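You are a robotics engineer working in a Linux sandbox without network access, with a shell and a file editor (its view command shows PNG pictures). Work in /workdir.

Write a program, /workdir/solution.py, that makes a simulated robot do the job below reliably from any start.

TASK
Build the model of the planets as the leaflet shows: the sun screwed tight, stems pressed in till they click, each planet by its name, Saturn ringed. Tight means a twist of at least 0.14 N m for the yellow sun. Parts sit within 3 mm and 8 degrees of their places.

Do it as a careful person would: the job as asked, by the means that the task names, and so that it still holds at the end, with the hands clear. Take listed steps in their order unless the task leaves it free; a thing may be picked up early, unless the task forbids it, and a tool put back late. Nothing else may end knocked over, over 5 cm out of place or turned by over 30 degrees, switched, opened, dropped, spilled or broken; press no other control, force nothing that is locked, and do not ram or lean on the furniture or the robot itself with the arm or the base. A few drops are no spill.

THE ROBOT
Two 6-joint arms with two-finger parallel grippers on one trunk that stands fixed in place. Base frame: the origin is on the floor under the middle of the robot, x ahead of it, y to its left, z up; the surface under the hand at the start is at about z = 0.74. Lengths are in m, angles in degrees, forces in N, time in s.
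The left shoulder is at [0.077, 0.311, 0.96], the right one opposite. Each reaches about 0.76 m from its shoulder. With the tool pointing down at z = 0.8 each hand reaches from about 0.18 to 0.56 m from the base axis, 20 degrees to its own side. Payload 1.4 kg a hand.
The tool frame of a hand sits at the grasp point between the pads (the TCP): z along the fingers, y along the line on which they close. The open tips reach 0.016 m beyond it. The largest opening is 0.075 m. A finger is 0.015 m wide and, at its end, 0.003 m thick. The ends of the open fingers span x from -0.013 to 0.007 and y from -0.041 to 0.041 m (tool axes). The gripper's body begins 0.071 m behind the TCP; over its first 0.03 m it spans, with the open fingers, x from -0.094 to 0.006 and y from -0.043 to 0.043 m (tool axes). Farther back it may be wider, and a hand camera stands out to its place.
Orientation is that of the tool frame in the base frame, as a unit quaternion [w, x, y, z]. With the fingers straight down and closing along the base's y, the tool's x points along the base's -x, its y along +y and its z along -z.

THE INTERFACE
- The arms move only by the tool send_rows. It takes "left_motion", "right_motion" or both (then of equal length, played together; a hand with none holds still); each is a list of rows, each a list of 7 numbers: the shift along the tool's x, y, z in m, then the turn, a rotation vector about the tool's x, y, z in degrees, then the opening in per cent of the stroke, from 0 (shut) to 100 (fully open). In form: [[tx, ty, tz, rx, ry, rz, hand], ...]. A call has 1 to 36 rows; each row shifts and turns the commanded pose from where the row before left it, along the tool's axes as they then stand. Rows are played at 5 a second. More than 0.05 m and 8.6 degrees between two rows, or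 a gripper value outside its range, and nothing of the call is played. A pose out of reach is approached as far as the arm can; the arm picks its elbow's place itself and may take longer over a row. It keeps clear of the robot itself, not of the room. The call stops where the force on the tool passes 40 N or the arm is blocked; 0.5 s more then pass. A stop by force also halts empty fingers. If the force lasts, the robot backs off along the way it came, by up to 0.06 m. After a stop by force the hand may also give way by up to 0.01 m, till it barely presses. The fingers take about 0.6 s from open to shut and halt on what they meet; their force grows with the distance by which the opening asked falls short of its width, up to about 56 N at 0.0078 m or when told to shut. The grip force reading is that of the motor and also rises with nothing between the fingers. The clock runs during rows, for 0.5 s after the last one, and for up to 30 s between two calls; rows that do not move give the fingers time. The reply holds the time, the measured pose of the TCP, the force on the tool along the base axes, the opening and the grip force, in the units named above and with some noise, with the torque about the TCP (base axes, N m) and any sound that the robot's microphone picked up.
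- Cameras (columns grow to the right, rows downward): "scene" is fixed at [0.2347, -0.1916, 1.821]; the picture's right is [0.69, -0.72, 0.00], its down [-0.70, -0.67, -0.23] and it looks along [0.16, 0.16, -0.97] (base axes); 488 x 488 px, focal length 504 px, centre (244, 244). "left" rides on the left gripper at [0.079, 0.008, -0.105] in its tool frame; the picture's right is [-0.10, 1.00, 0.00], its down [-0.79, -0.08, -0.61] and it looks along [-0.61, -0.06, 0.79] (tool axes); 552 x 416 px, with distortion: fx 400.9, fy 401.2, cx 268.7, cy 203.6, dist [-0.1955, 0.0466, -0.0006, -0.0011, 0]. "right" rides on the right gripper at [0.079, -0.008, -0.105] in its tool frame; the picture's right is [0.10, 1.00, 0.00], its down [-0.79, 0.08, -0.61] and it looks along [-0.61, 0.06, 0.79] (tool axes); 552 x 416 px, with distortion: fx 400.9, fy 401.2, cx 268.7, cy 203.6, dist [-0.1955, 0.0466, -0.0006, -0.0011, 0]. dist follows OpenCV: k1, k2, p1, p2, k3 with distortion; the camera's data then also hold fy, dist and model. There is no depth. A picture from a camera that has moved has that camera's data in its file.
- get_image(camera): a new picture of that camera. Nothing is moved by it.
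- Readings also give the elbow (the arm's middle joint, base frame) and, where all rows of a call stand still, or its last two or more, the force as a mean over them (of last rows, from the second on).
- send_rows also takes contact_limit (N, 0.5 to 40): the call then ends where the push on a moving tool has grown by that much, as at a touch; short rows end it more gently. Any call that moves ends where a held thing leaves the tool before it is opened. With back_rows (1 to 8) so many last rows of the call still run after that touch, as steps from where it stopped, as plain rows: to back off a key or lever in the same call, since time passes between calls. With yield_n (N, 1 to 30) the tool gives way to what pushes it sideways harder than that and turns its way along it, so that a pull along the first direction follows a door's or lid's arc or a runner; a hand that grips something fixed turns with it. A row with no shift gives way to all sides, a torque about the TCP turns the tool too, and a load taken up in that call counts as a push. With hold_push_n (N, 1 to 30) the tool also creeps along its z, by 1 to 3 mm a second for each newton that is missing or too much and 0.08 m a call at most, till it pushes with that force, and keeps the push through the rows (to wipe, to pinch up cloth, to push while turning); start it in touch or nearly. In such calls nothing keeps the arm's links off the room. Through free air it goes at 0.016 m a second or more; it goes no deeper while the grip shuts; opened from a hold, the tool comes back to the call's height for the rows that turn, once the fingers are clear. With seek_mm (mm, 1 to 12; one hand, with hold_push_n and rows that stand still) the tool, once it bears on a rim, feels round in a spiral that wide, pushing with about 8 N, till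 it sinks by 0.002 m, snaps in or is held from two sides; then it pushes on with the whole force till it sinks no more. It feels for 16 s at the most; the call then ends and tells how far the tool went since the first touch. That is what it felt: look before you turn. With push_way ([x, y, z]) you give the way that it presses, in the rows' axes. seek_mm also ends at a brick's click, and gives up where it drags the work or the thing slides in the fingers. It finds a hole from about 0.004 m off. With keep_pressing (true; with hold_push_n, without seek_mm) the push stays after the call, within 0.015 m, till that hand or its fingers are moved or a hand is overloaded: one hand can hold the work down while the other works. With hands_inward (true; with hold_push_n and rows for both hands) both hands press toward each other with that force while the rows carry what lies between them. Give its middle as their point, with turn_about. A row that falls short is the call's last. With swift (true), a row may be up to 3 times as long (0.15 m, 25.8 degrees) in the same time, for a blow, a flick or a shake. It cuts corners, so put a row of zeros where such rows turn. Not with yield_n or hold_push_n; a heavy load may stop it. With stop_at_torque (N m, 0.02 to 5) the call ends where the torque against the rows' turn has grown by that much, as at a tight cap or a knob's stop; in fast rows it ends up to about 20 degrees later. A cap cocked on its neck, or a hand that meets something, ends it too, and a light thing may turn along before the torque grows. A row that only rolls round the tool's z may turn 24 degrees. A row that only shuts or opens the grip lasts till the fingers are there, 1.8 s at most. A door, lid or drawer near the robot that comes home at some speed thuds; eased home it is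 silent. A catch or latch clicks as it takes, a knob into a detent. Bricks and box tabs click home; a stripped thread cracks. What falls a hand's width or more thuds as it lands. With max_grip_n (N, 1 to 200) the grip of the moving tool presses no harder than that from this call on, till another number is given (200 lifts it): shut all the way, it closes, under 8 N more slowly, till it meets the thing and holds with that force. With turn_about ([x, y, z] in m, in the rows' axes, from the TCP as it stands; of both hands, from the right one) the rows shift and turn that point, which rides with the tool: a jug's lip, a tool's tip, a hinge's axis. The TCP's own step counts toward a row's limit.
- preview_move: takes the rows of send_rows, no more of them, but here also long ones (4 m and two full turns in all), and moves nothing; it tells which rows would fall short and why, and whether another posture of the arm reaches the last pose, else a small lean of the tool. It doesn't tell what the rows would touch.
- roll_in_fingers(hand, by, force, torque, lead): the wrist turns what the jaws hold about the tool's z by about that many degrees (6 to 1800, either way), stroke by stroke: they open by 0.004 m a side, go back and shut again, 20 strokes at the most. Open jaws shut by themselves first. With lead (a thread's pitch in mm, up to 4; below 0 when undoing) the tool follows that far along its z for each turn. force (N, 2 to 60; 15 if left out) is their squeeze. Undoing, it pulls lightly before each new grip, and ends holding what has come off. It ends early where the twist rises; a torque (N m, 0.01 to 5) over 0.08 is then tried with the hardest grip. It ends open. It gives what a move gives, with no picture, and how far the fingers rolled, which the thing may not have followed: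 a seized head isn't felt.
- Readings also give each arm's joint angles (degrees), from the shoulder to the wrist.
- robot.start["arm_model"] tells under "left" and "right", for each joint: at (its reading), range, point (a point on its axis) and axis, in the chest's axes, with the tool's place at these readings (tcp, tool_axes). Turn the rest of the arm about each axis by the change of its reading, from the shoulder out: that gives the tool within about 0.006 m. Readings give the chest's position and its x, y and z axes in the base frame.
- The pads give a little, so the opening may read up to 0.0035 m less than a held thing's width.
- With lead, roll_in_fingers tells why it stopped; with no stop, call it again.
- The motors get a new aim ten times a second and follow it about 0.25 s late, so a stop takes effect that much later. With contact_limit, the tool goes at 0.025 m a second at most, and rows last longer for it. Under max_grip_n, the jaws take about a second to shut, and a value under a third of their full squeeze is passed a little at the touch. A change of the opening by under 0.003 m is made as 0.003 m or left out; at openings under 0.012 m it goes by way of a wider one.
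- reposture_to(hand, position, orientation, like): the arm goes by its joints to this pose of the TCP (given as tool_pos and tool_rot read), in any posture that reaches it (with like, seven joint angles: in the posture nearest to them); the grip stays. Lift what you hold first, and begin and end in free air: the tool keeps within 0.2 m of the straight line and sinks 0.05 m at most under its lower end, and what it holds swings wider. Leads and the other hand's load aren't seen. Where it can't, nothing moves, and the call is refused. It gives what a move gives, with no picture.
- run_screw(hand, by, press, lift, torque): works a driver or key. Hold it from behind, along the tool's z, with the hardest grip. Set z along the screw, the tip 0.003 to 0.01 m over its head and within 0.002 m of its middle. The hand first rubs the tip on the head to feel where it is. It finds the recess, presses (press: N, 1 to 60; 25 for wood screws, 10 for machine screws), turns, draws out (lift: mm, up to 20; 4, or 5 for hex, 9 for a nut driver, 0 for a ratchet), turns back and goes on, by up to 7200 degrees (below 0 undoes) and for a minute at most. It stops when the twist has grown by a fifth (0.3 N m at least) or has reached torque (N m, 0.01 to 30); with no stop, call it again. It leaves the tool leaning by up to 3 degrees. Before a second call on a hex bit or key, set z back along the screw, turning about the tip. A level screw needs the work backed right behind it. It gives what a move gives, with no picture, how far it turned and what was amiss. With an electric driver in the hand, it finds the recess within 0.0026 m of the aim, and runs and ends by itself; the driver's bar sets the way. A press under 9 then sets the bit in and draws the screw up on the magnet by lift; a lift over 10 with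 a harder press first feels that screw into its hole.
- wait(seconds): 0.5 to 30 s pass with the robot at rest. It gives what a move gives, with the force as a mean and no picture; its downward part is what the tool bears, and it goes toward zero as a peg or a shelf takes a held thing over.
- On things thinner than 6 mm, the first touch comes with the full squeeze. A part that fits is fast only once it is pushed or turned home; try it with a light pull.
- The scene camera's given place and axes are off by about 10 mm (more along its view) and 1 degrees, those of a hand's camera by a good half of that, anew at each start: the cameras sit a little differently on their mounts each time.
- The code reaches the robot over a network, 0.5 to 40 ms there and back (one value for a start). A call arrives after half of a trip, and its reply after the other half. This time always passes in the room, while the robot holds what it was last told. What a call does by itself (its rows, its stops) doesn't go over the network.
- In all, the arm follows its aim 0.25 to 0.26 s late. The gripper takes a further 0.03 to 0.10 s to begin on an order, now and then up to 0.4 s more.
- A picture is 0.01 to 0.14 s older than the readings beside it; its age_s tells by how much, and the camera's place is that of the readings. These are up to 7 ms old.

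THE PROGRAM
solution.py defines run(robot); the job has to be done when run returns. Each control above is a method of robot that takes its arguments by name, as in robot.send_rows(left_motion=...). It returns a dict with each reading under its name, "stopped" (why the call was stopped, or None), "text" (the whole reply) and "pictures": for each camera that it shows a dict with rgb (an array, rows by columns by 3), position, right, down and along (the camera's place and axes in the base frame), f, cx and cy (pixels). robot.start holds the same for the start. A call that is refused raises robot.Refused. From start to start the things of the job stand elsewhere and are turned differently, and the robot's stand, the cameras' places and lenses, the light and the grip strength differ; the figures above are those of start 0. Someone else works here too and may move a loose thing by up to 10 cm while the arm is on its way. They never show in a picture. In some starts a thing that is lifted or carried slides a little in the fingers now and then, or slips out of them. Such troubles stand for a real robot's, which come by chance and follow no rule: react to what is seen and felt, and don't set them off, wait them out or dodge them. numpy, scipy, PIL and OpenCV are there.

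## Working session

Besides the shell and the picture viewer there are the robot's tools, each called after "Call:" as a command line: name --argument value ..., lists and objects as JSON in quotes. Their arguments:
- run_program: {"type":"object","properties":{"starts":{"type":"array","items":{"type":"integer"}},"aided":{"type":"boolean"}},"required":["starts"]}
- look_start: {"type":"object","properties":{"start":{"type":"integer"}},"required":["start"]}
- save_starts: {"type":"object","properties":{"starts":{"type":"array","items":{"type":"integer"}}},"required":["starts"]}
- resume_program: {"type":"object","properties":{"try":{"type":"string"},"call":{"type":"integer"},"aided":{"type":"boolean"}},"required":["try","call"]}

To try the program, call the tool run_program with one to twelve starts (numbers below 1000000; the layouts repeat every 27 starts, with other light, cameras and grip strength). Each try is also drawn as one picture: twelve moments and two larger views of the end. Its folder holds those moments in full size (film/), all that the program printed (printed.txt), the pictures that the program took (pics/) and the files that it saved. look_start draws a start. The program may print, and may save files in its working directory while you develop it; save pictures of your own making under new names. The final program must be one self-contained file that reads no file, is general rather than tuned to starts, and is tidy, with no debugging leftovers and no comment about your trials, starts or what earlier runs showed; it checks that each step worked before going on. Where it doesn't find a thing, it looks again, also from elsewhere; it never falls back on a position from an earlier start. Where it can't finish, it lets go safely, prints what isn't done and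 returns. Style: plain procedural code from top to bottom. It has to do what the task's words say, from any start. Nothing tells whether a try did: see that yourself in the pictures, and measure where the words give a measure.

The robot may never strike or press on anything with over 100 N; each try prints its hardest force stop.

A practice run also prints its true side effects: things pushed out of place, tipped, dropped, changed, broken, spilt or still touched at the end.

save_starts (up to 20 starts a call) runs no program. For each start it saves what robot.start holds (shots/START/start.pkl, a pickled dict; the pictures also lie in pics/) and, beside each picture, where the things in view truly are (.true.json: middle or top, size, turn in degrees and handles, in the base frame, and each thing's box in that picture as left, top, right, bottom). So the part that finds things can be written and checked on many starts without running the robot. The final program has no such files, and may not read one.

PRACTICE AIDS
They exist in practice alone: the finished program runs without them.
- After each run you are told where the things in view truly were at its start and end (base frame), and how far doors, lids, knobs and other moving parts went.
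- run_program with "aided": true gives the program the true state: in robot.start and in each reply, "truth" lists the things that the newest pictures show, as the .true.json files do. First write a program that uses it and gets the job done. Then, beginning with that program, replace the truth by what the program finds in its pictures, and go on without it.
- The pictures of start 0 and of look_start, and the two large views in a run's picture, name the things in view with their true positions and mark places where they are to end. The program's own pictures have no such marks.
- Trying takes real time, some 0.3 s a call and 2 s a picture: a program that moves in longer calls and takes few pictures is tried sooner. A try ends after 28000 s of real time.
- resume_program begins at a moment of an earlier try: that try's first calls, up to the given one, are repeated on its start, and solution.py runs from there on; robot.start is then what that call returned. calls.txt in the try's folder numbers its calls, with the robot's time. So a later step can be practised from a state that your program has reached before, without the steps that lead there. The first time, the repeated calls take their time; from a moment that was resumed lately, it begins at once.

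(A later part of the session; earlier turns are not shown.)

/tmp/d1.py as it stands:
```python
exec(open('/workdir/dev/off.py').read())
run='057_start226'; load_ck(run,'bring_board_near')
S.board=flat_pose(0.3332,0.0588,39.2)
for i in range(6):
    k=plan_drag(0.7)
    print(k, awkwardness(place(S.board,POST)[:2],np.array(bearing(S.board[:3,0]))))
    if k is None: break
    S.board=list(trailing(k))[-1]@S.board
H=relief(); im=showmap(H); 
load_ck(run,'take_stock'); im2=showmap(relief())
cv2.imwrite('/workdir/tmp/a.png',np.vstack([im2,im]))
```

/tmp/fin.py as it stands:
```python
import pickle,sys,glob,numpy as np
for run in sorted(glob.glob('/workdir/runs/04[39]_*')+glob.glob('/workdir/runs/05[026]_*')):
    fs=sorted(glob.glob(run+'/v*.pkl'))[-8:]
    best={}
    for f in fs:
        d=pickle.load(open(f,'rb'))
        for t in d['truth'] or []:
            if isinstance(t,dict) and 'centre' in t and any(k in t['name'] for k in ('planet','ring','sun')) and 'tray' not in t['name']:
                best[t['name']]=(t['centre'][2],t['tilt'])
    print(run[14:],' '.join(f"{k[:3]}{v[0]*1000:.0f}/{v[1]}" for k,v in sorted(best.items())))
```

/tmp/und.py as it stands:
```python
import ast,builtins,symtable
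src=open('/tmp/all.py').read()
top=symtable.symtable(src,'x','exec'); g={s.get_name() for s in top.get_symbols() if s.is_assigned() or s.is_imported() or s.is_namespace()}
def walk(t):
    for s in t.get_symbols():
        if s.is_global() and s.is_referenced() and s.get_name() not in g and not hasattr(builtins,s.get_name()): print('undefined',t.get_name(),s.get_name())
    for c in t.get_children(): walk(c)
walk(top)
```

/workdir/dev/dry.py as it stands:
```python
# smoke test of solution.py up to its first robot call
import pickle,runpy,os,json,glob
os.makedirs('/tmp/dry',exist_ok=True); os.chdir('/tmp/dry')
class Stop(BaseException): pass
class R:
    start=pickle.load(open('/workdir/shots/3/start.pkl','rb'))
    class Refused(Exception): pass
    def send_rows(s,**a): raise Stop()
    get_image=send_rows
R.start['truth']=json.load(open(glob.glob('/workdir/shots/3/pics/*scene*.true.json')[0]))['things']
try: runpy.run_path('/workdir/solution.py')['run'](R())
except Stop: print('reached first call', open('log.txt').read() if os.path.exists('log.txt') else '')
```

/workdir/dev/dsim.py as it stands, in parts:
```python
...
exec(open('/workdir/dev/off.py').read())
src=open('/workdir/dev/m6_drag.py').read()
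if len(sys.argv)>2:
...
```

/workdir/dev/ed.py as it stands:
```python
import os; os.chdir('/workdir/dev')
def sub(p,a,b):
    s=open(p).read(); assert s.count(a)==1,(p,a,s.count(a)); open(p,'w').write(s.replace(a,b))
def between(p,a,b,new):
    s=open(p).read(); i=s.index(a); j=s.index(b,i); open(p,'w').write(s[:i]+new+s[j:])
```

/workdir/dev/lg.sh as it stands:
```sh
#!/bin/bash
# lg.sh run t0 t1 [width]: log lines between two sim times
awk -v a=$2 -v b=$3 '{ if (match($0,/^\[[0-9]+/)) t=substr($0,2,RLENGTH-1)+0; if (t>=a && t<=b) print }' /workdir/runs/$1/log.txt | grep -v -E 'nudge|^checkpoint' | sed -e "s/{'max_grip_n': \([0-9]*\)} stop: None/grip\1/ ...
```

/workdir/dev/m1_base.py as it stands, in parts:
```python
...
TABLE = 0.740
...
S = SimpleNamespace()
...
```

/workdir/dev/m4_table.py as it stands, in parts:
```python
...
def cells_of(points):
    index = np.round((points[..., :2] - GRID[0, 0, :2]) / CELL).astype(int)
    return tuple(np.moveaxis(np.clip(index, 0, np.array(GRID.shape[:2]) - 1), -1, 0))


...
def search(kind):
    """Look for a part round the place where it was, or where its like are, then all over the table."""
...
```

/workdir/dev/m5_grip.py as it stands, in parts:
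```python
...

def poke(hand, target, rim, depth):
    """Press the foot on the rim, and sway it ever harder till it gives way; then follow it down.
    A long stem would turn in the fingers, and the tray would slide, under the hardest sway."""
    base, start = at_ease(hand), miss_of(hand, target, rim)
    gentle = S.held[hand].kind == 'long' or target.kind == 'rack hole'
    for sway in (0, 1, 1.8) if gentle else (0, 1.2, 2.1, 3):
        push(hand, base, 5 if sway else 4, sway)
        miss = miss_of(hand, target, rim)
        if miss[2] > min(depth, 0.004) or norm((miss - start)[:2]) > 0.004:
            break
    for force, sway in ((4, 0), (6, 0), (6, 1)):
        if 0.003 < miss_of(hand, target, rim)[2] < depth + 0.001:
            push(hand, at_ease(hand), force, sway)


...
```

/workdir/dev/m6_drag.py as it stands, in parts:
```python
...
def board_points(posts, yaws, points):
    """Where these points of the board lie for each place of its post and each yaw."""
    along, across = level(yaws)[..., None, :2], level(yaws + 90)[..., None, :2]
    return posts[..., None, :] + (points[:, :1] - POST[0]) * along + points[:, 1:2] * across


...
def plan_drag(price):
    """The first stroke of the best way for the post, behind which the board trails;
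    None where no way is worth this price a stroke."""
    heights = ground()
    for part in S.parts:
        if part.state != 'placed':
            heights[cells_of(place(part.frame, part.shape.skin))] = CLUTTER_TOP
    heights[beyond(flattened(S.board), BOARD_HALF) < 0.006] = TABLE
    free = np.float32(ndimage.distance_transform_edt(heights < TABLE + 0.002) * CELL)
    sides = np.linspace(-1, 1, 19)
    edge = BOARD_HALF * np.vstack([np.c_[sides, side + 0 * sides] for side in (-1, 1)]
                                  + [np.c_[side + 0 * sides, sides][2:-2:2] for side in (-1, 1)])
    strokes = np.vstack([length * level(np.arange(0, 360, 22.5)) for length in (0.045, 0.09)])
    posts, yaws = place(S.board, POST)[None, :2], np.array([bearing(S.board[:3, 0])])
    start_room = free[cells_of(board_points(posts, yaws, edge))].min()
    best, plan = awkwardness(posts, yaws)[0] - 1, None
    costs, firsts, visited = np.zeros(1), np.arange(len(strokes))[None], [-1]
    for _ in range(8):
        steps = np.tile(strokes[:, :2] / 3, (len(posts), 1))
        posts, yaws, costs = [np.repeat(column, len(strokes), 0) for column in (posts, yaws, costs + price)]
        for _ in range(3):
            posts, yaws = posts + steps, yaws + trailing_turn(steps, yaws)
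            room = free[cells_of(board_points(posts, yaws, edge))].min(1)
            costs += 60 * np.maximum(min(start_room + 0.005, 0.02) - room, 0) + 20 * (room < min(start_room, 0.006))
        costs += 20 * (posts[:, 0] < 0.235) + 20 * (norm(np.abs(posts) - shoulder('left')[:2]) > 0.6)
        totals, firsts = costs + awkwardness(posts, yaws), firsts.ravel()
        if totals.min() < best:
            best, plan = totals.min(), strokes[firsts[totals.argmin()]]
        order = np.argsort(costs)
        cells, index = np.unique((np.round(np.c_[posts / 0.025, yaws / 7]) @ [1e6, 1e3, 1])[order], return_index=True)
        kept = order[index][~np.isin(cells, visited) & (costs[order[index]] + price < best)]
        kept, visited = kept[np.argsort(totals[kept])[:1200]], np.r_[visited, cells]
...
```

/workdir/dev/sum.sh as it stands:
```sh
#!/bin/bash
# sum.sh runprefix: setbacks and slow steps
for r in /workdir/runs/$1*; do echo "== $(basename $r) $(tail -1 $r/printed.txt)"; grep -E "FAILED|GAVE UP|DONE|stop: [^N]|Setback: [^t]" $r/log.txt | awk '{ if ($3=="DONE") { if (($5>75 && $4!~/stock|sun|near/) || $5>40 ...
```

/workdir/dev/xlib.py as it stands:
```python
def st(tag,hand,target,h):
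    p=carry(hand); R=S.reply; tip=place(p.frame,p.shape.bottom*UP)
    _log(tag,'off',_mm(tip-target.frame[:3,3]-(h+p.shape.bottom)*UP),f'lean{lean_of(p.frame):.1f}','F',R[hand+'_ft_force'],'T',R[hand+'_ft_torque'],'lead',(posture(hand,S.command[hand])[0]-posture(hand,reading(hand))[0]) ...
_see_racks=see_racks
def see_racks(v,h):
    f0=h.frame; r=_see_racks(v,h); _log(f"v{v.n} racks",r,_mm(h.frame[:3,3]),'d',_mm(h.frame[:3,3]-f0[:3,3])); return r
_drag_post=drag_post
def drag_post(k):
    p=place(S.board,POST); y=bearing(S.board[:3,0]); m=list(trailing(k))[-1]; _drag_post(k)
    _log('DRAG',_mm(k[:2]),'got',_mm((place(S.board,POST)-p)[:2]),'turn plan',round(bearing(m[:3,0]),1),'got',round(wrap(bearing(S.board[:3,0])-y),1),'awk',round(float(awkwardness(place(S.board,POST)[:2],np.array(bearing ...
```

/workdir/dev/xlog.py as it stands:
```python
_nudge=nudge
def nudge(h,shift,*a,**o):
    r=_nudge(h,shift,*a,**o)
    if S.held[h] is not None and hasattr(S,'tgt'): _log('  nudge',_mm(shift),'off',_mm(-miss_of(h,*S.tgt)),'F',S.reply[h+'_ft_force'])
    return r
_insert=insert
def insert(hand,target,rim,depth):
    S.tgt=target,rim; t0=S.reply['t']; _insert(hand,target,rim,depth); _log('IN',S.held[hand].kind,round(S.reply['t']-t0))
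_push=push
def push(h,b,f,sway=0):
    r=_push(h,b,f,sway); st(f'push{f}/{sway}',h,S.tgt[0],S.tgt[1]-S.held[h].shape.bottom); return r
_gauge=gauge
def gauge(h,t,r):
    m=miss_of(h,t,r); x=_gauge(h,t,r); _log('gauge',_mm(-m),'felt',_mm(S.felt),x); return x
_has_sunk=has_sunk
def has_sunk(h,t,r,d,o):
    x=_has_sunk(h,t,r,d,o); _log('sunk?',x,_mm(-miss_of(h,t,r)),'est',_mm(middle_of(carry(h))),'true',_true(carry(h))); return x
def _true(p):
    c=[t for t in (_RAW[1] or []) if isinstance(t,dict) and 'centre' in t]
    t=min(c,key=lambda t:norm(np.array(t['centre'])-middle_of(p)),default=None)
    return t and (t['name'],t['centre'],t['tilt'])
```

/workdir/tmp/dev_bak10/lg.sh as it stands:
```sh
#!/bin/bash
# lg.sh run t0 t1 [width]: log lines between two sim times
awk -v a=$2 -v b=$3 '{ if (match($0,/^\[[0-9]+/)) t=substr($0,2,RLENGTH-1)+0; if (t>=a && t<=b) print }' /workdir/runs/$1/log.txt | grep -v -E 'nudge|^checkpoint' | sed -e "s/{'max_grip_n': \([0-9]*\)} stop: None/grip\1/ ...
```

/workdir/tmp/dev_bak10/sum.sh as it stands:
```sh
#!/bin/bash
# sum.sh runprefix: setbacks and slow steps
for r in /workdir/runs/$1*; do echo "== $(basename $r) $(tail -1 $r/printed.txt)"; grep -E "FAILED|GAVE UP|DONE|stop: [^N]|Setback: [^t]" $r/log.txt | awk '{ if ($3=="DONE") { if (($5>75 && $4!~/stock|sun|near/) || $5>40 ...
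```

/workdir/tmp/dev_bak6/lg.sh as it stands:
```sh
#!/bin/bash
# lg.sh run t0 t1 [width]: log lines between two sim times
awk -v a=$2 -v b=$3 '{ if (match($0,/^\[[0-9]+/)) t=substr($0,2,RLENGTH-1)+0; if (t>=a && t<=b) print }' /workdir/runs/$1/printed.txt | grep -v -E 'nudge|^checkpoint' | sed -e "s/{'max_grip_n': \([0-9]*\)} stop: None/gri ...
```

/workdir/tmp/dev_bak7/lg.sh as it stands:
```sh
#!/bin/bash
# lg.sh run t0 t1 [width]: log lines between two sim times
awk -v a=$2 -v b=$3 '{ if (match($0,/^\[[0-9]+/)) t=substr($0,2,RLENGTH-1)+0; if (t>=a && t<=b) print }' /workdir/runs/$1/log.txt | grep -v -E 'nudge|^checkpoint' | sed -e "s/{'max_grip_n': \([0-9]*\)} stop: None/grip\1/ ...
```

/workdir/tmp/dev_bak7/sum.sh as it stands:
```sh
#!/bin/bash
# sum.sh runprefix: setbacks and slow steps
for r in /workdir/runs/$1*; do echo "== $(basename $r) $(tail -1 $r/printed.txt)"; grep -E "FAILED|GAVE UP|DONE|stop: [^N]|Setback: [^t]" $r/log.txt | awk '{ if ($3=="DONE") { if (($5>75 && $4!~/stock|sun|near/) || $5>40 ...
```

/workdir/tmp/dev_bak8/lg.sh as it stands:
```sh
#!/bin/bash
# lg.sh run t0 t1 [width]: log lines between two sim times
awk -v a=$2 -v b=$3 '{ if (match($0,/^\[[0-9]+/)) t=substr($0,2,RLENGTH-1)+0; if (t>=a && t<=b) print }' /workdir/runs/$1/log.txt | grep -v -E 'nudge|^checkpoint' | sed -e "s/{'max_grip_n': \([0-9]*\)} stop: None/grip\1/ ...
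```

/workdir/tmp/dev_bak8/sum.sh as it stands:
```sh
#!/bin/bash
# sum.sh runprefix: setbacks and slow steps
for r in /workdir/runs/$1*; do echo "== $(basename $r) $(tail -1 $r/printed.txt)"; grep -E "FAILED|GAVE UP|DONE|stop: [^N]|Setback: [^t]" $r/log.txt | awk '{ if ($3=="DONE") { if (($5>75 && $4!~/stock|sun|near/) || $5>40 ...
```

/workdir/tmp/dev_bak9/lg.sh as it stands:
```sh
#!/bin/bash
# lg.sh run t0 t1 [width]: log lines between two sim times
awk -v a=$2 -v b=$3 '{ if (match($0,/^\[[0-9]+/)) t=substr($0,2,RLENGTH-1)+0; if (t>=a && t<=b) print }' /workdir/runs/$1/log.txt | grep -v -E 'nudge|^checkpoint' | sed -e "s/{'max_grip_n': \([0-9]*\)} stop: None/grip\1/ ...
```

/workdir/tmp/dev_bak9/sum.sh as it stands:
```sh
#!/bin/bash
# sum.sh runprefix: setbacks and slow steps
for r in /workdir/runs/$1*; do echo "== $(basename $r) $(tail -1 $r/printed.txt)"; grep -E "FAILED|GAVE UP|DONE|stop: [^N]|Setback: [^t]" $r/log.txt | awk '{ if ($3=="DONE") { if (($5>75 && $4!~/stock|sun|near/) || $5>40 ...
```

```bash
cd /workdir/dev; cat > /tmp/e3.py <<'E'
exec(open('/workdir/dev/ed.py').read())
p='m6_drag.py'
sub(p,"BOARD_HALF) < 0.006] = TABLE","BOARD_HALF) < 0.008] = TABLE")
sub(p,"    start_room = free[cells_of(board_points(posts, yaws, edge))].min()\n","")
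sub(p,"60 * np.maximum(min(start_room + 0.005, 0.02) - room, 0) + 20 * (room < min(start_room, 0.006))","60 * np.maximum(0.018 - room, 0) + 20 * (room < 0.0055)")
E
python3 /tmp/e3.py; python3 /tmp/d1.py; python3 dsim.py; grep -n "gauge" xlog.py xlib.py | cut -c1-80
```

```text
None 10.313661221981741
0 3/6.8/24 3/4.8/18 | 1 4/3.7/11 5/2.4/2 | 2 4/6.2/15 4/6.0/16 | 3 4/2.4/16 3/3.1/22 | 4 4/2.7/26 3/2.4/24 | 5 3/7.1/21 3/5.3/20 | 6 3/2.8/28 3/2.5/25 | 7 3/2.7/22 3/2.6/18 | 8 4/4.1/13 4/3.9/7 | 9 2/8.3/18 2/8.8/23 | 10 7/9.2/11 3/8.5/7 | 11 2/5.9/12 2/8.3/6 | 12 5/9.8/10 7/13.7/10 | 13 4/5.4/12 3/5.2/13 | 14 7/10.8/12 3/10.1/10 | 15 9/10.9/27 3/13.1/32 | 16 9/10.8/6 10/5.7/11 | 17 3/6.2/16 3/7.7/18 | 18 4/2.7/27 4/2.8/26 | 19 3/16.6/18 2/17.1/16 | 20 3/2.6/20 3/3.0/36 | 21 10/0.6/16 11/7.8/22 | 22 5/6.4/13 6/5.0/6 | 23 3/9.2/22 3/8.3/22 | 24 4/3.4/14 5/2.8/14 | 25 2/16.1/30 2/21.7/40 | 26 7/19.5/20 6/14.0/7 | 
mean [ 4.2593  7.2104 17.624 ] max [11.    21.723 40.   ] min [2.     0.5603 2.    ]
xlog.py:12:_gauge=gauge
xlog.py:13:def gauge(h,t,r):
xlog.py:14:    m=miss_of(h,t,r); x=_gauge(h,t,r); _log('gauge',_mm(-m),'felt',_m
```

```bash
cd /workdir/dev; sed -i 's/np.maximum(0.018 - room, 0)/np.maximum(0.016 - room, 0)/' m6_drag.py; python3 dsim.py | tail -1; cd ../runs; for r in 04[49]_* 05[02467]_*; do s=${r#*start}; echo -n "$((s%27)):$(grep -c DRAG $r/log.txt)/$(grep DRAG $r/log.txt | tail -1 | awk '{print $NF}') "; done 2>/dev/null | tr ' ' '\n' | sort -n | tr '\n' ' '; cd ../dev;  cat xlib.py xlog.py xfull.py > /tmp/x.py; ./build.sh /tmp/x.py; python3 dry.py; cat m[1-9]*.py > /tmp/all.py; python3 un.py; python3 und.py
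```

```text
mean [ 4.3704  6.6045 16.2867] max [11.     17.0776 35.609 ] min [2.     0.6956 2.    ]
0:2/6.9 0:4/2.9 1:0/ 1:4/3.0 1:5/6.0 2:4/5.2 2:4/5.5 3:4/3.0 3:4/3.0 4:3/4.3 4:4/2.6 5:3/5.3 5:3/5.4 6:3/2.7 6:3/2.9 7:2/3.9 8:2/7.1 9:2/6.2 10:13/3.4 10:4/8.7 11:2/4.5 12:2/13.8 12:8/1.7 13:3/5.7 13:3/5.7 13:3/6.7 14:3/12.9 15:1/11.8 15:3/11.5 16:4/4.7 17:3/4.2 17:3/5.4 18:3/1.7 19:2/14.7 19:2/17.2 20:3/4.4 21:4/3.2 22:4/5.6 23:3/9.0 24:4/3.2 24:4/4.3 25:2/16.0 26:3/15.5 2692 ../solution.py
reached first call 
unused func run
kwargs send {'max_grip_n'}
kwargs changed {'in_sight', 'frame', 'doubt', 'quality'}
```

Call:
run_program --starts '[226,228,232,235,241,242]' --aided true

```text
start 226: the program ran to its end; ended at 1784 s after 1384 calls; force stops 0; side effects: none; picture: runs/058_start226/film.png
truly, at the start (base frame, m): planet board middle [0.443, 0.191, 0.77], turned 21.0 degrees; grey planet middle [0.499, -0.155, 0.754], turned -90.0 degrees; cream planet middle [0.435, -0.075, 0.757], turned -90.0 degrees; blue planet middle [0.567, -0.156, 0.757], turned -90.0 degrees; red planet middle [0.5, -0.075, 0.755], turned -90.0 degrees; orange planet middle [0.64, -0.076, 0.766], turned -90.0 degrees; planet ring middle [0.633, 0.501, 0.755], turned -89.0 degrees; beige planet middle [0.639, -0.156, 0.762], turned -90.0 degrees; teal planet middle [0.434, -0.155, 0.76], turned -90.0 degrees; purple planet middle [0.568, -0.076, 0.759], turned -90.0 degrees; short silver stem middle [0.288, 0.414, 0.746], turned 173.0 degrees; long gold stem middle [0.436, 0.489, 0.786], turned -89.0 degrees; short silver stem middle [0.482, 0.419, 0.771], turned -89.0 degrees; long gold stem middle [0.481, 0.489, 0.786], turned -89.0 degrees;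 short silver stem middle [0.527, 0.42, 0.771], turned -89.0 degrees; long gold stem middle [0.526, 0.49, 0.786], turned -89.0 degrees
truly, at the end (base frame, m): planet board middle [0.362, 0.039, 0.77], turned 46.0 degrees; grey planet middle [0.336, -0.045, 0.8], turned -63.0 degrees; cream planet middle [0.291, 0.031, 0.833], turned -45.0 degrees; blue planet middle [0.373, -0.007, 0.803], turned -59.0 degrees; red planet middle [0.33, 0.07, 0.831], turned -112.0 degrees; orange planet middle [0.419, 0.04, 0.812], turned -56.0 degrees; planet ring middle [0.377, 0.122, 0.838], turned -176.0 degrees; beige planet middle [0.378, 0.121, 0.838], turned -75.0 degrees; teal planet middle [0.471, 0.094, 0.806], turned -15.0 degrees; purple planet middle [0.428, 0.173, 0.835], turned -72.0 degrees; short silver stem middle [0.471, 0.094, 0.775], turned 164.0 degrees; short silver stem middle [0.337, -0.044, 0.775], turned 175.0 degrees; long gold stem middle [0.33, 0.071, 0.79], turned -157.0 degrees; short silver stem middle [0.373, -0.007, 0.775], turned -150.0 degrees; long gold stem middle [0.379, 0.121, 0.79], turned -143.0 degrees; short silver stem middle [0.419, 0.04, 0.775], turned -140.0 degrees
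Setback: the fingers did not get down to the short part
The model is built.

start 228: the program ran to its end; ended at 1539 s after 1187 calls; force stops 0; side effects: none; picture: runs/058_start228/film.png
truly, at the start (base frame, m): planet board middle [0.439, 0.068, 0.77], turned 163.0 degrees; grey planet middle [0.496, -0.262, 0.754], turned -92.0 degrees; cream planet middle [0.433, -0.18, 0.757], turned -92.0 degrees; blue planet middle [0.564, -0.264, 0.757], turned -92.0 degrees; red planet middle [0.498, -0.182, 0.755], turned -92.0 degrees; orange planet middle [0.638, -0.187, 0.766], turned -92.0 degrees; planet ring middle [0.632, 0.41, 0.755], turned -90.0 degrees; beige planet middle [0.635, -0.267, 0.762], turned -92.0 degrees; teal planet middle [0.431, -0.26, 0.76], turned -92.0 degrees; purple planet middle [0.566, -0.184, 0.759], turned -92.0 degrees; short silver stem middle [0.24, 0.297, 0.746], turned 119.0 degrees; long gold stem middle [0.435, 0.4, 0.786], turned -90.0 degrees; long gold stem middle [0.48, 0.4, 0.786], turned -90.0 degrees; short silver stem middle [0.525, 0.33, 0.771], turned -90.0 degrees; long gold stem middle [0.525, 0.4, 0.786], turned -90.0 degrees; short silver stem middle [0.57, 0.33, 0.771], turned -90.0 degrees
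truly, at the end (base frame, m): planet board middle [0.392, 0.111, 0.77], turned -155.0 degrees; grey planet middle [0.446, 0.18, 0.8], turned -85.0 degrees; cream planet middle [0.461, 0.094, 0.833], turned -64.0 degrees; blue planet middle [0.399, 0.158, 0.803], turned -40.0 degrees; red planet middle [0.411, 0.07, 0.831], turned -110.0 degrees; orange planet middle [0.339, 0.13, 0.812], turned -64.0 degrees; planet ring middle [0.347, 0.042, 0.838], turned -173.0 degrees; beige planet middle [0.348, 0.041, 0.838], turned -4.0 degrees; teal planet middle [0.271, 0.098, 0.806], turned -25.0 degrees; purple planet middle [0.283, 0.009, 0.835], turned -90.0 degrees; short silver stem middle [0.271, 0.098, 0.775], turned 110.0 degrees; long gold stem middle [0.461, 0.093, 0.79], turned -132.0 degrees; short silver stem middle [0.446, 0.18, 0.775], turned -114.0 degrees; long gold stem middle [0.411, 0.07, 0.79], turned -137.0 degrees; short silver stem middle [0.399, 0.158, 0.775], turned -122.0 degrees; long gold stem middle [0.348, 0.04, 0.79], turned -145.0 degrees
The model is built.

start 232: the program ran to its end; ended at 1777 s after 1326 calls; force stops 0; side effects: none; picture: runs/058_start232/film.png
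truly, at the start (base frame, m): planet board middle [0.48, 0.123, 0.77], turned 165.0 degrees; grey planet middle [0.505, -0.25, 0.754], turned -90.0 degrees; cream planet middle [0.44, -0.17, 0.757], turned -90.0 degrees; blue planet middle [0.573, -0.25, 0.757], turned -90.0 degrees; red planet middle [0.505, -0.17, 0.755], turned -90.0 degrees; orange planet middle [0.645, -0.17, 0.766], turned -90.0 degrees; planet ring middle [0.632, 0.41, 0.755], turned -90.0 degrees; beige planet middle [0.645, -0.25, 0.762], turned -90.0 degrees; teal planet middle [0.44, -0.25, 0.76], turned -90.0 degrees; purple planet middle [0.573, -0.17, 0.759], turned -90.0 degrees; short silver stem middle [0.438, 0.371, 0.751], turned 120.0 degrees; long gold stem middle [0.435, 0.4, 0.786], turned -90.0 degrees; short silver stem middle [0.48, 0.33, 0.771], turned -90.0 degrees; long gold stem middle [0.48, 0.4, 0.786], turned -90.0 degrees; short silver stem middle [0.525, 0.33, 0.771], turned -90.0 degrees; long gold stem middle [0.525, 0.4, 0.786], turned -90.0 degrees
truly, at the end (base frame, m): planet board middle [0.357, 0.038, 0.77], turned 113.0 degrees; grey planet middle [0.424, -0.018, 0.8], turned -60.0 degrees; cream planet middle [0.337, -0.03, 0.833], turned -64.0 degrees; blue planet middle [0.404, 0.03, 0.803], turned -52.0 degrees; red planet middle [0.315, 0.021, 0.831], turned -47.0 degrees; orange planet middle [0.378, 0.091, 0.812], turned -71.0 degrees; planet ring middle [0.287, 0.086, 0.838], turned -176.0 degrees; beige planet middle [0.288, 0.085, 0.838], turned -32.0 degrees; teal planet middle [0.348, 0.16, 0.806], turned -30.0 degrees; purple planet middle [0.259, 0.151, 0.835], turned -58.0 degrees; short silver stem middle [0.348, 0.16, 0.775],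 turned 146.0 degrees; long gold stem middle [0.337, -0.03, 0.79], turned -155.0 degrees; short silver stem middle [0.424, -0.017, 0.775], turned -120.0 degrees; long gold stem middle [0.315, 0.021, 0.79], turned -150.0 degrees; short silver stem middle [0.404, 0.03, 0.775], turned -134.0 degrees; long gold stem middle [0.288, 0.085, 0.79], turned -147.0 degrees
The model is built.

start 235: the program ran to its end; ended at 1657 s after 1261 calls; force stops 0; side effects: none; picture: runs/058_start235/film.png
truly, at the start (base frame, m): planet board middle [0.492, 0.139, 0.77], turned -173.0 degrees; grey planet middle [0.501, -0.251, 0.754], turned -90.0 degrees; cream planet middle [0.436, -0.171, 0.757], turned -90.0 degrees; blue planet middle [0.569, -0.251, 0.757], turned -90.0 degrees; red planet middle [0.501, -0.171, 0.755], turned -90.0 degrees; orange planet middle [0.641, -0.171, 0.766], turned -90.0 degrees; planet ring middle [0.632, 0.41, 0.755], turned -90.0 degrees; beige planet middle [0.641, -0.251, 0.762], turned -90.0 degrees; teal planet middle [0.436, -0.251, 0.76], turned -90.0 degrees; purple planet middle [0.569, -0.171, 0.759], turned -90.0 degrees; short silver stem middle [0.291, 0.3, 0.746], turned -12.0 degrees; long gold stem middle [0.435, 0.4, 0.786], turned -90.0 degrees; short silver stem middle [0.48, 0.33, 0.771], turned -90.0 degrees; long gold stem middle [0.48, 0.4, 0.786], turned -90.0 degrees; short silver stem middle [0.525, 0.33, 0.771], turned -90.0 degrees; long gold stem middle [0.525, 0.4, 0.786], turned -90.0 degrees
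truly, at the end (base frame, m): planet board middle [0.384, 0.134, 0.77], turned -160.0 degrees; grey planet middle [0.443, 0.198, 0.8], turned -44.0 degrees; cream planet middle [0.452, 0.11, 0.833], turned -42.0 degrees; blue planet middle [0.395, 0.18, 0.803], turned -19.0 degrees; red planet middle [0.4, 0.091, 0.831], turned -55.0 degrees; orange planet middle [0.333, 0.157, 0.812], turned 19.0 degrees; planet ring middle [0.334, 0.068, 0.838], turned -172.0 degrees; beige planet middle [0.334, 0.067, 0.838], turned -40.0 degrees; teal planet middle [0.263, 0.13, 0.806], turned -30.0 degrees; purple planet middle [0.267, 0.042, 0.835], turned -14.0 degrees; short silver stem middle [0.263, 0.131, 0.775], turned 127.0 degrees; long gold stem middle [0.452, 0.111, 0.79], turned -130.0 degrees; long gold stem middle [0.4, 0.091, 0.79], turned -134.0 degrees; short silver stem middle [0.395, 0.18, 0.775], turned -115.0 degrees; long gold stem middle [0.335, 0.067, 0.79], turned -142.0 degrees; short silver stem middle [0.333, 0.157, 0.775], turned -121.0 degrees
Setback: the Neptune part is not where it was
The model is built.

start 241: the program ran to its end; ended at 1705 s after 1303 calls; force stops 0; side effects: none; picture: runs/058_start241/film.png
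truly, at the start (base frame, m): planet board middle [0.49, 0.123, 0.77], turned -176.0 degrees; grey planet middle [0.501, -0.252, 0.754], turned -89.0 degrees; cream planet middle [0.435, -0.173, 0.757], turned -89.0 degrees; blue planet middle [0.569, -0.251, 0.757], turned -89.0 degrees; red planet middle [0.5, -0.172, 0.755], turned -89.0 degrees; orange planet middle [0.64, -0.17, 0.766], turned -89.0 degrees; planet ring middle [0.632, 0.41, 0.755], turned -90.0 degrees; beige planet middle [0.641, -0.25, 0.762], turned -89.0 degrees; teal planet middle [0.436, -0.253, 0.76], turned -89.0 degrees; purple planet middle [0.568, -0.171, 0.759], turned -89.0 degrees; short silver stem middle [0.316, 0.293, 0.746], turned 170.0 degrees; long gold stem middle [0.435, 0.4, 0.786], turned -90.0 degrees; short silver stem middle [0.48, 0.33, 0.771], turned -90.0 degrees; long gold stem middle [0.48, 0.4, 0.786], turned -90.0 degrees; short silver stem middle [0.525, 0.33, 0.771], turned -90.0 degrees; long gold stem middle [0.525, 0.4, 0.786], turned -90.0 degrees
truly, at the end (base frame, m): planet board middle [0.381, 0.129, 0.77], turned -162.0 degrees; grey planet middle [0.442, 0.191, 0.8], turned -104.0 degrees; cream planet middle [0.447, 0.103, 0.833], turned -52.0 degrees; blue planet middle [0.393, 0.174, 0.803], turned -31.0 degrees; red planet middle [0.395, 0.085, 0.831], turned -55.0 degrees; orange planet middle [0.33, 0.154, 0.812], turned -42.0 degrees; planet ring middle [0.327, 0.064, 0.838], turned -173.0 degrees; beige planet middle [0.328, 0.064, 0.838], turned -72.0 degrees; purple planet middle [0.26, 0.041, 0.835], turned -74.0 degrees; long gold stem middle [0.447, 0.103, 0.79], turned -131.0 degrees; short silver stem middle [0.442, 0.191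, 0.775], turned -112.0 degrees; long gold stem middle [0.395, 0.086, 0.79], turned -135.0 degrees; short silver stem middle [0.393, 0.175, 0.775], turned -116.0 degrees; long gold stem middle [0.328, 0.064, 0.79], turned -143.0 degrees; short silver stem middle [0.33, 0.154, 0.775], turned -123.0 degrees; long gold stem middle [0.26, 0.041, 0.79], turned -154.0 degrees
Setback: the loose stem is not where it was
The model is built.

start 242: the program ran to its end; ended at 1702 s after 1280 calls; force stops 0; side effects: none; picture: runs/058_start242/film.png
truly, at the start (base frame, m): planet board middle [0.446, 0.192, 0.77], turned 151.0 degrees; grey planet middle [0.497, -0.165, 0.754], turned -92.0 degrees; cream planet middle [0.435, -0.083, 0.757], turned -92.0 degrees; blue planet middle [0.565, -0.168, 0.757], turned -92.0 degrees; red planet middle [0.5, -0.085, 0.755], turned -92.0 degrees; orange planet middle [0.64, -0.091, 0.766], turned -92.0 degrees; planet ring middle [0.632, 0.51, 0.755], turned -90.0 degrees; beige planet middle [0.637, -0.171, 0.762], turned -92.0 degrees; teal planet middle [0.432, -0.163, 0.76], turned -92.0 degrees; purple planet middle [0.568, -0.088, 0.759], turned -92.0 degrees; short silver stem middle [0.403, 0.375, 0.746], turned 124.0 degrees; long gold stem middle [0.435, 0.5, 0.786], turned -90.0 degrees; short silver stem middle [0.48, 0.43, 0.771], turned -90.0 degrees; long gold stem middle [0.48, 0.5, 0.786], turned -90.0 degrees; short silver stem middle [0.525, 0.43, 0.771], turned -90.0 degrees; long gold stem middle [0.525, 0.5, 0.786], turned -90.0 degrees
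truly, at the end (base frame, m): planet board middle [0.334, 0.111, 0.77], turned 114.0 degrees; grey planet middle [0.402, 0.056, 0.8], turned -59.0 degrees; cream planet middle [0.315, 0.042, 0.833], turned -20.0 degrees; blue planet middle [0.381, 0.103, 0.803], turned -51.0 degrees; red planet middle [0.293, 0.093, 0.831], turned -76.0 degrees; orange planet middle [0.354, 0.164, 0.812], turned -72.0 degrees; planet ring middle [0.264, 0.158, 0.838], turned -154.0 degrees; beige planet middle [0.265, 0.157, 0.838], turned -69.0 degrees; teal planet middle [0.324, 0.232, 0.806], turned -46.0 degrees; purple planet middle [0.235, 0.223, 0.835], turned -40.0 degrees; short silver stem middle [0.324, 0.233, 0.775], turned -28.0 degrees; long gold stem middle [0.315, 0.043, 0.79], turned -165.0 degrees; short silver stem middle [0.402, 0.056, 0.775], turned -131.0 degrees; long gold stem middle [0.293, 0.093, 0.79], turned -165.0 degrees; short silver stem middle [0.381, 0.104, 0.775], turned -134.0 degrees; long gold stem middle [0.265, 0.157, 0.79], turned -148.0 degrees
The model is built.
```

```bash
cd /workdir; dev/sum.sh 058 | cut -c1-160; sed -i "s#for run in sorted(.*#for run in sorted(glob.glob('/workdir/runs/'+sys.argv[1]+'*')):#" /tmp/fin.py; cp /tmp/fin.py dev/fin.py; python3 dev/fin.py 058; for r in runs/058*; do echo $r; grep -E "gauge|SEAT sun" $r/log.txt | cut -c1-70; awk '/TOOK sun/,/SEAT sun/' $r/log.txt | grep sunk | cut -c1-50; done
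```

```text
== 058_start226 The model is built.
[1062 set_stem_Earth 86
[1159 c848] FAILED the fingers did not get down to the short part take<take<take_slanted<take_lying<stand_up
[1307 set_stem_Uranus 195
== 058_start228 The model is built.
[1075 set_stem_Uranus 111
== 058_start232 The model is built.
[1330 set_stem_Uranus 170
== 058_start235 The model is built.
[1116 set_stem_Uranus 172
[1258 set_planet_Mars 77
[1310 c978] FAILED the Neptune part is not where it was come_to<take<take<fetch<set_planet
== 058_start241 The model is built.
[641 screw_sun 412
[1009 c730] FAILED the loose stem is not where it was examine<take_lying<stand_up<fetch<set_stem
[1202 set_stem_Uranus 228
== 058_start242 The model is built.
[656 screw_sun 415
[835 set_stem_Saturn 78
[1070 set_stem_Jupiter 76
[1238 set_stem_Uranus 168
058_start226 bei838/0 blu803/0 cre833/0 gre800/0 ora812/0 pla770/0 pla838/0 pur835/0 red831/0 tea806/0
058_start228 bei838/0 blu803/0 cre833/0 gre800/0 ora812/0 pla770/0 pla838/0 pur835/0 red831/0 tea806/0
058_start232 bei838/0 blu803/0 cre833/0 gre800/0 ora812/0 pla770/0 pla838/0 pur835/0 red831/0 tea806/0
058_start235 bei838/0 blu803/0 cre833/0 gre800/0 ora812/0 pla770/0 pla838/0 pur835/0 red831/0 tea806/0
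058_start241 bei838/0 blu803/0 cre833/0 gre800/0 ora812/0 pla770/0 pla838/0 pur835/0 red831/0 tea806/0
058_start242 bei838/0 blu803/0 cre833/0 gre800/0 ora812/0 pla770/0 pla838/0 pur835/0 red831/0 tea806/0
runs/058_start226
[342 c225] gauge [4.1 1.7 0.2] felt [ 0.4 -0.8 -0.7] True
[362 c248] SEAT sun [ 2. -0.4 -3.9] ('planet board', [0.363, 0.039, 0.
[826 c569] gauge [-0.6 0.8 -2.5] felt [-1.2 0.8 2. ] True
[896 c635] gauge [-0.6 -1. -1.6] felt [-0.9 0.3 1.1] True
[1023 c744] gauge [ 9.9 0.6 -1.5] felt [0. 0. 0.] False
[1237 c900] gauge [ -6.4 -1.9 -11.4] felt [0. 0. 0.] False
[358 c245] sunk? True [ 0.9 0.2 -4.6] est [259.1 -
runs/058_start228
[290 c185] gauge [1.5 3.5 0.4] felt [ 1.2 -0.4 -0.9] True
[310 c210] SEAT sun [ 1.3 -0.3 -3.2] ('planet board', [0.392, 0.11, 0.
[306 c207] sunk? True [ 0.3 -0.3 -4.3] est [500.8 
runs/058_start232
[459 c288] gauge [ 3.2 3.7 -2.1] felt [-1.4 1.6 1.6] True
[499 c313] SEAT sun [ 0.5 0.3 -3.5] ('cream planet', [0.44, -0.172, 0.
[491 c310] sunk? True [-0.5 0.7 -4.7] est [408.9 -
runs/058_start235
[278 c170] gauge [2.9 3.2 0.1] felt [ 0.9 -0.3 -0.6] True
[315 c194] SEAT sun [ 1.4 0.4 -3.3] ('planet board', [0.384, 0.133, 0.
[1226 c907] gauge [ -7.6 -16.1 -15.5] felt [0. 0. 0.] False
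[312 c191] sunk? True [ 0.7 -0.2 -4.5] est [502.9 
runs/058_start241
[287 c169] gauge [3. 3.8 0.3] felt [ 1.1 -0.4 -0.8] True
[316 c192] SEAT sun [ 1.7 -0.8 -4. ] ('planet board', [0.381, 0.128, 0
[313 c189] sunk? True [ 0.7 -0.5 -4.7] est [504.7 
runs/058_start242
[293 c172] gauge [ 3.1 3. -1.2] felt [-0.7 0.7 0.7] True
[334 c197] SEAT sun [ 0.7 -0.9 -4. ] ('cream planet', [0.434, -0.092, 
[806 c525] gauge [ 5.2 2.2 -2.1] felt [-1.  0.7 1.6] True
[1042 c739] gauge [13.4 0.5 -1.4] felt [0. 0. 0.] False
[326 c194] sunk? True [ 0.1 0.3 -5. ] est [386.  -
```

```bash
cd /workdir; cat > dev/pk.py <<'E'
# pk.py: at which sway pokes went in / slid off
import re,glob,numpy as np,collections,sys
vec=lambda s: np.array([float(x) for x in s.split()])
C=collections.defaultdict(collections.Counter)
for run in sorted(glob.glob('/workdir/runs/0[4-9]*')):
    if int(run[14:17])<int(sys.argv[1]) or '057_start226' in run or '052_start175' in run: continue
    try: L=open(run+'/log.txt').read().splitlines()
    except: continue
    sw=0
    for l in L:
        m=re.search(r'travel . .*head(-?\d+) tilt(-?\d+)',l)
        if m: tilt=int(m[2])
        m=re.search(r'TOOK (\w+)',l)
        if m: kind=m[1]; sw=0
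        if 'nudge' in l: sw=0
        m=re.search(r'push5/([\d.]+) ',l)
        if m: sw=max(sw,float(m[1]))
        m=re.search(r'sunk\? (\w+) \[(.*?)\]',l)
        if m:
            k='rack' if tilt>48 else kind if kind in('sun','long','short') else 'small' if kind in ('Mercury','Mars','Venus','Earth') else 'big'
            C[k][(sw,'in' if m[1]=='True' else 'slid' if np.hypot(*vec(m[2])[:2])>7 else 'miss')]+=1
for k in C: print(k,sorted(C[k].items()))
E
python3 dev/pk.py 44; dev/lg.sh 058_start235 1195 1245 150 | grep -E "push|sunk|travel|TOOK"; dev/lg.sh 058_start226 1135 1215 150 | grep -v racks | cut -c1-150 | head -30
```

```text
sun [((0, 'in'), 35), ((0, 'miss'), 1), ((1.2, 'in'), 6), ((1.2, 'miss'), 1), ((3.0, 'in'), 1), ((3.0, 'miss'), 1), ((3.0, 'slid'), 2)]
long [((0, 'in'), 147), ((0, 'miss'), 6), ((1.0, 'in'), 19), ((1.8, 'in'), 13), ((1.8, 'miss'), 53), ((1.8, 'slid'), 1)]
short [((0, 'in'), 139), ((1.2, 'in'), 31), ((2.1, 'in'), 6), ((2.1, 'miss'), 1), ((3.0, 'in'), 3), ((3.0, 'miss'), 2), ((3.0, 'slid'), 4)]
rack [((0, 'in'), 23), ((0, 'miss'), 1), ((0, 'slid'), 1), ((1.0, 'in'), 25), ((1.0, 'miss'), 2), ((1.0, 'slid'), 2), ((1.8, 'in'), 2), ((1.8, 'miss'), 8)]
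small [((0, 'in'), 144), ((1.2, 'in'), 13), ((2.1, 'in'), 4), ((2.1, 'miss'), 1), ((2.1, 'slid'), 1), ((3.0, 'in'), 7), ((3.0, 'slid'), 4)]
big [((0, 'in'), 141), ((1.2, 'in'), 22), ((2.1, 'in'), 2), ((3.0, 'in'), 4), ((3.0, 'slid'), 1)]
[1196 c883] TOOK Mars right tilt15 room63
[1201 c886] travel r [344.3 18.5 925. ] head48 tilt0 room8
[1204 c889] travel r [391.3 70.8 886.5] head48 tilt15 room29
[1214 c903] push4/0 off [-0.5 -1.7 -3. ] lean0.2 F [1.3, 0.9, 4.4] T [-0.05, 0.06, 0.04]
[1217 c904] push5/1.2 off [-0.7 -1.9 -3.4] lean0.2 F [0.4, -0.1, 4.2] T [0.01, -0.03, 0.0]
[1221 c905] push5/2.1 off [ 0.4 -4. -3.3] lean0.2 F [2.9, 4.5, 4.3] T [-0.07, 0.04, -0.05]
[1226 c906] push5/3 off [ -9.7 -15.4 -16.7] lean3.6 F [-7.4, -10.2, 0.1] T [0.08, -0.05, 0.02]
[1226 c907] sunk? False [ -7.6 -16.1 -15.5] est [380.3 60.1 823. ] true ('red planet', [0.392, 0.074, 0.824], 5)
[1238 c922] push4/0 off [-2.4 -1.1 -3. ] lean0.2 F [-0.7, -1.7, 3.3] T [-0.02, 0.01, -0.02]
[1242 c923] push5/1.2 off [-3.1 -0.5 -3.3] lean0.2 F [0.7, 0.5, 4.7] T [-0.05, 0.0, 0.01]
[1142 c832] travel l [270.1 416.9 783.7] head-66 tilt0 room33
[1142 c833] v191 short/loose ok q0.65 s1.00 at[256.3 415.6 754.2] d[ 1.2 -1.6 -1.8] lean97.6 intool[ 9.9 11.9 31.5]
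[1142 c833] v192 short/loose ok q0.77 s1.00 at[257.4 416.6 751.3] d[-1.1 -1.  2.9] lean96.8 intool[ 1. 13.8 35.4]
[1142 c833] v193 short/loose ok q0.85 s1.00 at[256.3 418.9 748.3] d[-2.  0.1 3.4] lean93.2 intool[-8.1 14. 39.4]
[1142 c833] v194 short/loose ok q0.80 s1.00 at[256.7 416.6 747.5] d[-2.3 -0.6 0.8] lean92.0 intool[ 6.3 -14.8 37.6]
[1142 c833] v191 short/loose ok q0.76 s1.00 at[283.7 412.2 754.1] d[ 2.6 -0. -6.2] lean82.7 intool[ -3.5 -12.2 31.6]
[1142 c833] v192 short/loose ok q0.49 s1.00 at[286.1 411.3 753.7] d[ 0.6 -2.5 0.4] lean82.8 intool[ 3.1 -15.3 33.1]
[1142 c833] v193 short/loose ok q0.51 s1.00 at[287.9 411.5 752.3] d[ 0.8 -1.7 1.3] lean86.2 intool[ 10.3 -12.  32.2]
[1142 c833] v194 short/loose ok q0.74 s1.00 at[284.5 416.9 753.6] d[ 6.2 -0.8 -1.2] lean87.5 intool[-4.8 10.7 31.6]
[1148 c834] travel l [279.5 413.7 808.9] head-7 tilt-36 room20
[1148 c835] v195 short/loose ok q0.77 s1.00 at[255.7 418.7 746.2] d[0.9 2. 1. ] lean91.8 intool[-18.3  4.8 67.2]
[1151 c838] v196 short/loose ok q0.83 s1.00 at[255.9 418.8 746.3] d[-0.1 0.2 -0.1] lean91.6 intool[ 0.5 -0.4 39.5]
[1155 c843] l grip200 F [0.3, -0.7, -1.2] gap 0.0165 tool [281.6 416.7 765.1] tilt-34.8 cmd-read [0.5 1.5 0.1]
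[1159 c848] FAILED the fingers did not get down to the short part take<take<take_slanted<take_lying<stand_up
[1161 c850] l grip200 F [-1.3, -0.4, -0.3] gap 0.0285 tool [277.9 414.5 766.7] tilt-36.5 cmd-read [ 0.1 0.7 -0.8]
[1165 c853] r grip200 F [-1.4, -0.2, -0.4] gap 0.0749 tool [ 275.1 -457.4 951.3] tilt4.8 cmd-read [-1.7 -1.1 -0.8]
[1173 c857] travel l [423.6 424.2 790.6] head19 tilt0 room42
[1177 c859] travel l [271.3 414.2 780.8] head54 tilt0 room45
[1181 c861] travel l [271.8 414. 780.8] head84 tilt0 room42
[1185 c863] travel l [274.6 408.8 780.1] head114 tilt10 room36
[1196 c866] travel l [271.5 415.9 780.8] head-66 tilt0 room33
[1196 c867] v199 short/loose ok q0.76 s1.00 at[257.6 416.7 748. ] d[-0.4 -0.5 -1. ] lean92.2 intool[ 8.9 13.4 34.6]
[1196 c867] v200 short/loose ok q0.83 s1.00 at[257.5 417.9 747. ] d[-1.2 0.3 1. ] lean91.6 intool[-1.9 15.5 35.2]
[1196 c867] v201 short/loose ok q0.77 s1.00 at[255.9 417.8 747.8] d[-0.6 1.4 -0.7] lean91.7 intool[-10.5 15.5 36.1]
[1196 c867] v202 short/loose ok q0.71 s1.00 at[256.6 415.6 747.4] d[-2.3 -0.3 0.4] lean91.5 intool[ 6.6 -15.9 35.9]
[1196 c867] v199 short/loose ok q0.77 s1.00 at[283.7 410. 755. ] d[ 4.5 0.5 -7.6] lean85.5 intool[ -1.3 -11.6 27.7]
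[1196 c867] v200 short/loose FAIL q0.28 s1.00 at[283.7 410. 755. ] d[0. 0. 0.] lean85.5 intool[ 2.9 -11.5 27.3]
[1196 c867] v201 short/loose ok q0.58 s1.00 at[285.2 411.1 751.7] d[ 0.2 -1.7 3.3] lean91.0 intool[ 6.5 -8.6 29.3]
[1196 c867] v202 short/loose ok q0.64 s1.00 at[284.4 416.2 754.4] d[ 5.  1.4 -2.7] lean89.1 intool[-4.2 9.8 29.2]
[1203 c868] travel l [279.3 412.8 808.9] head-7 tilt-36 room20
```

```bash
cd /workdir/dev; cat > /tmp/e4.py <<'E'
exec(open('/workdir/dev/ed.py').read())
p='m5_grip.py'
sub(p,"def poke(hand, target, rim, depth):","def poke(hand, target, rim, depth, gentle):")
sub(p,"    gentle = S.held[hand].kind == 'long' or target.kind == 'rack hole'","    gentle |= S.held[hand].kind == 'long' or target.kind == 'rack hole'")
sub(p,"            poke(hand, target, rim, depth)\n","            poke(hand, target, rim, depth, count < 2)\n")
E
python3 /tmp/e4.py; cat xlib.py xlog.py xfull.py > /tmp/x.py; ./build.sh /tmp/x.py; python3 dry.py
```

```text
2692 ../solution.py
reached first call 
```

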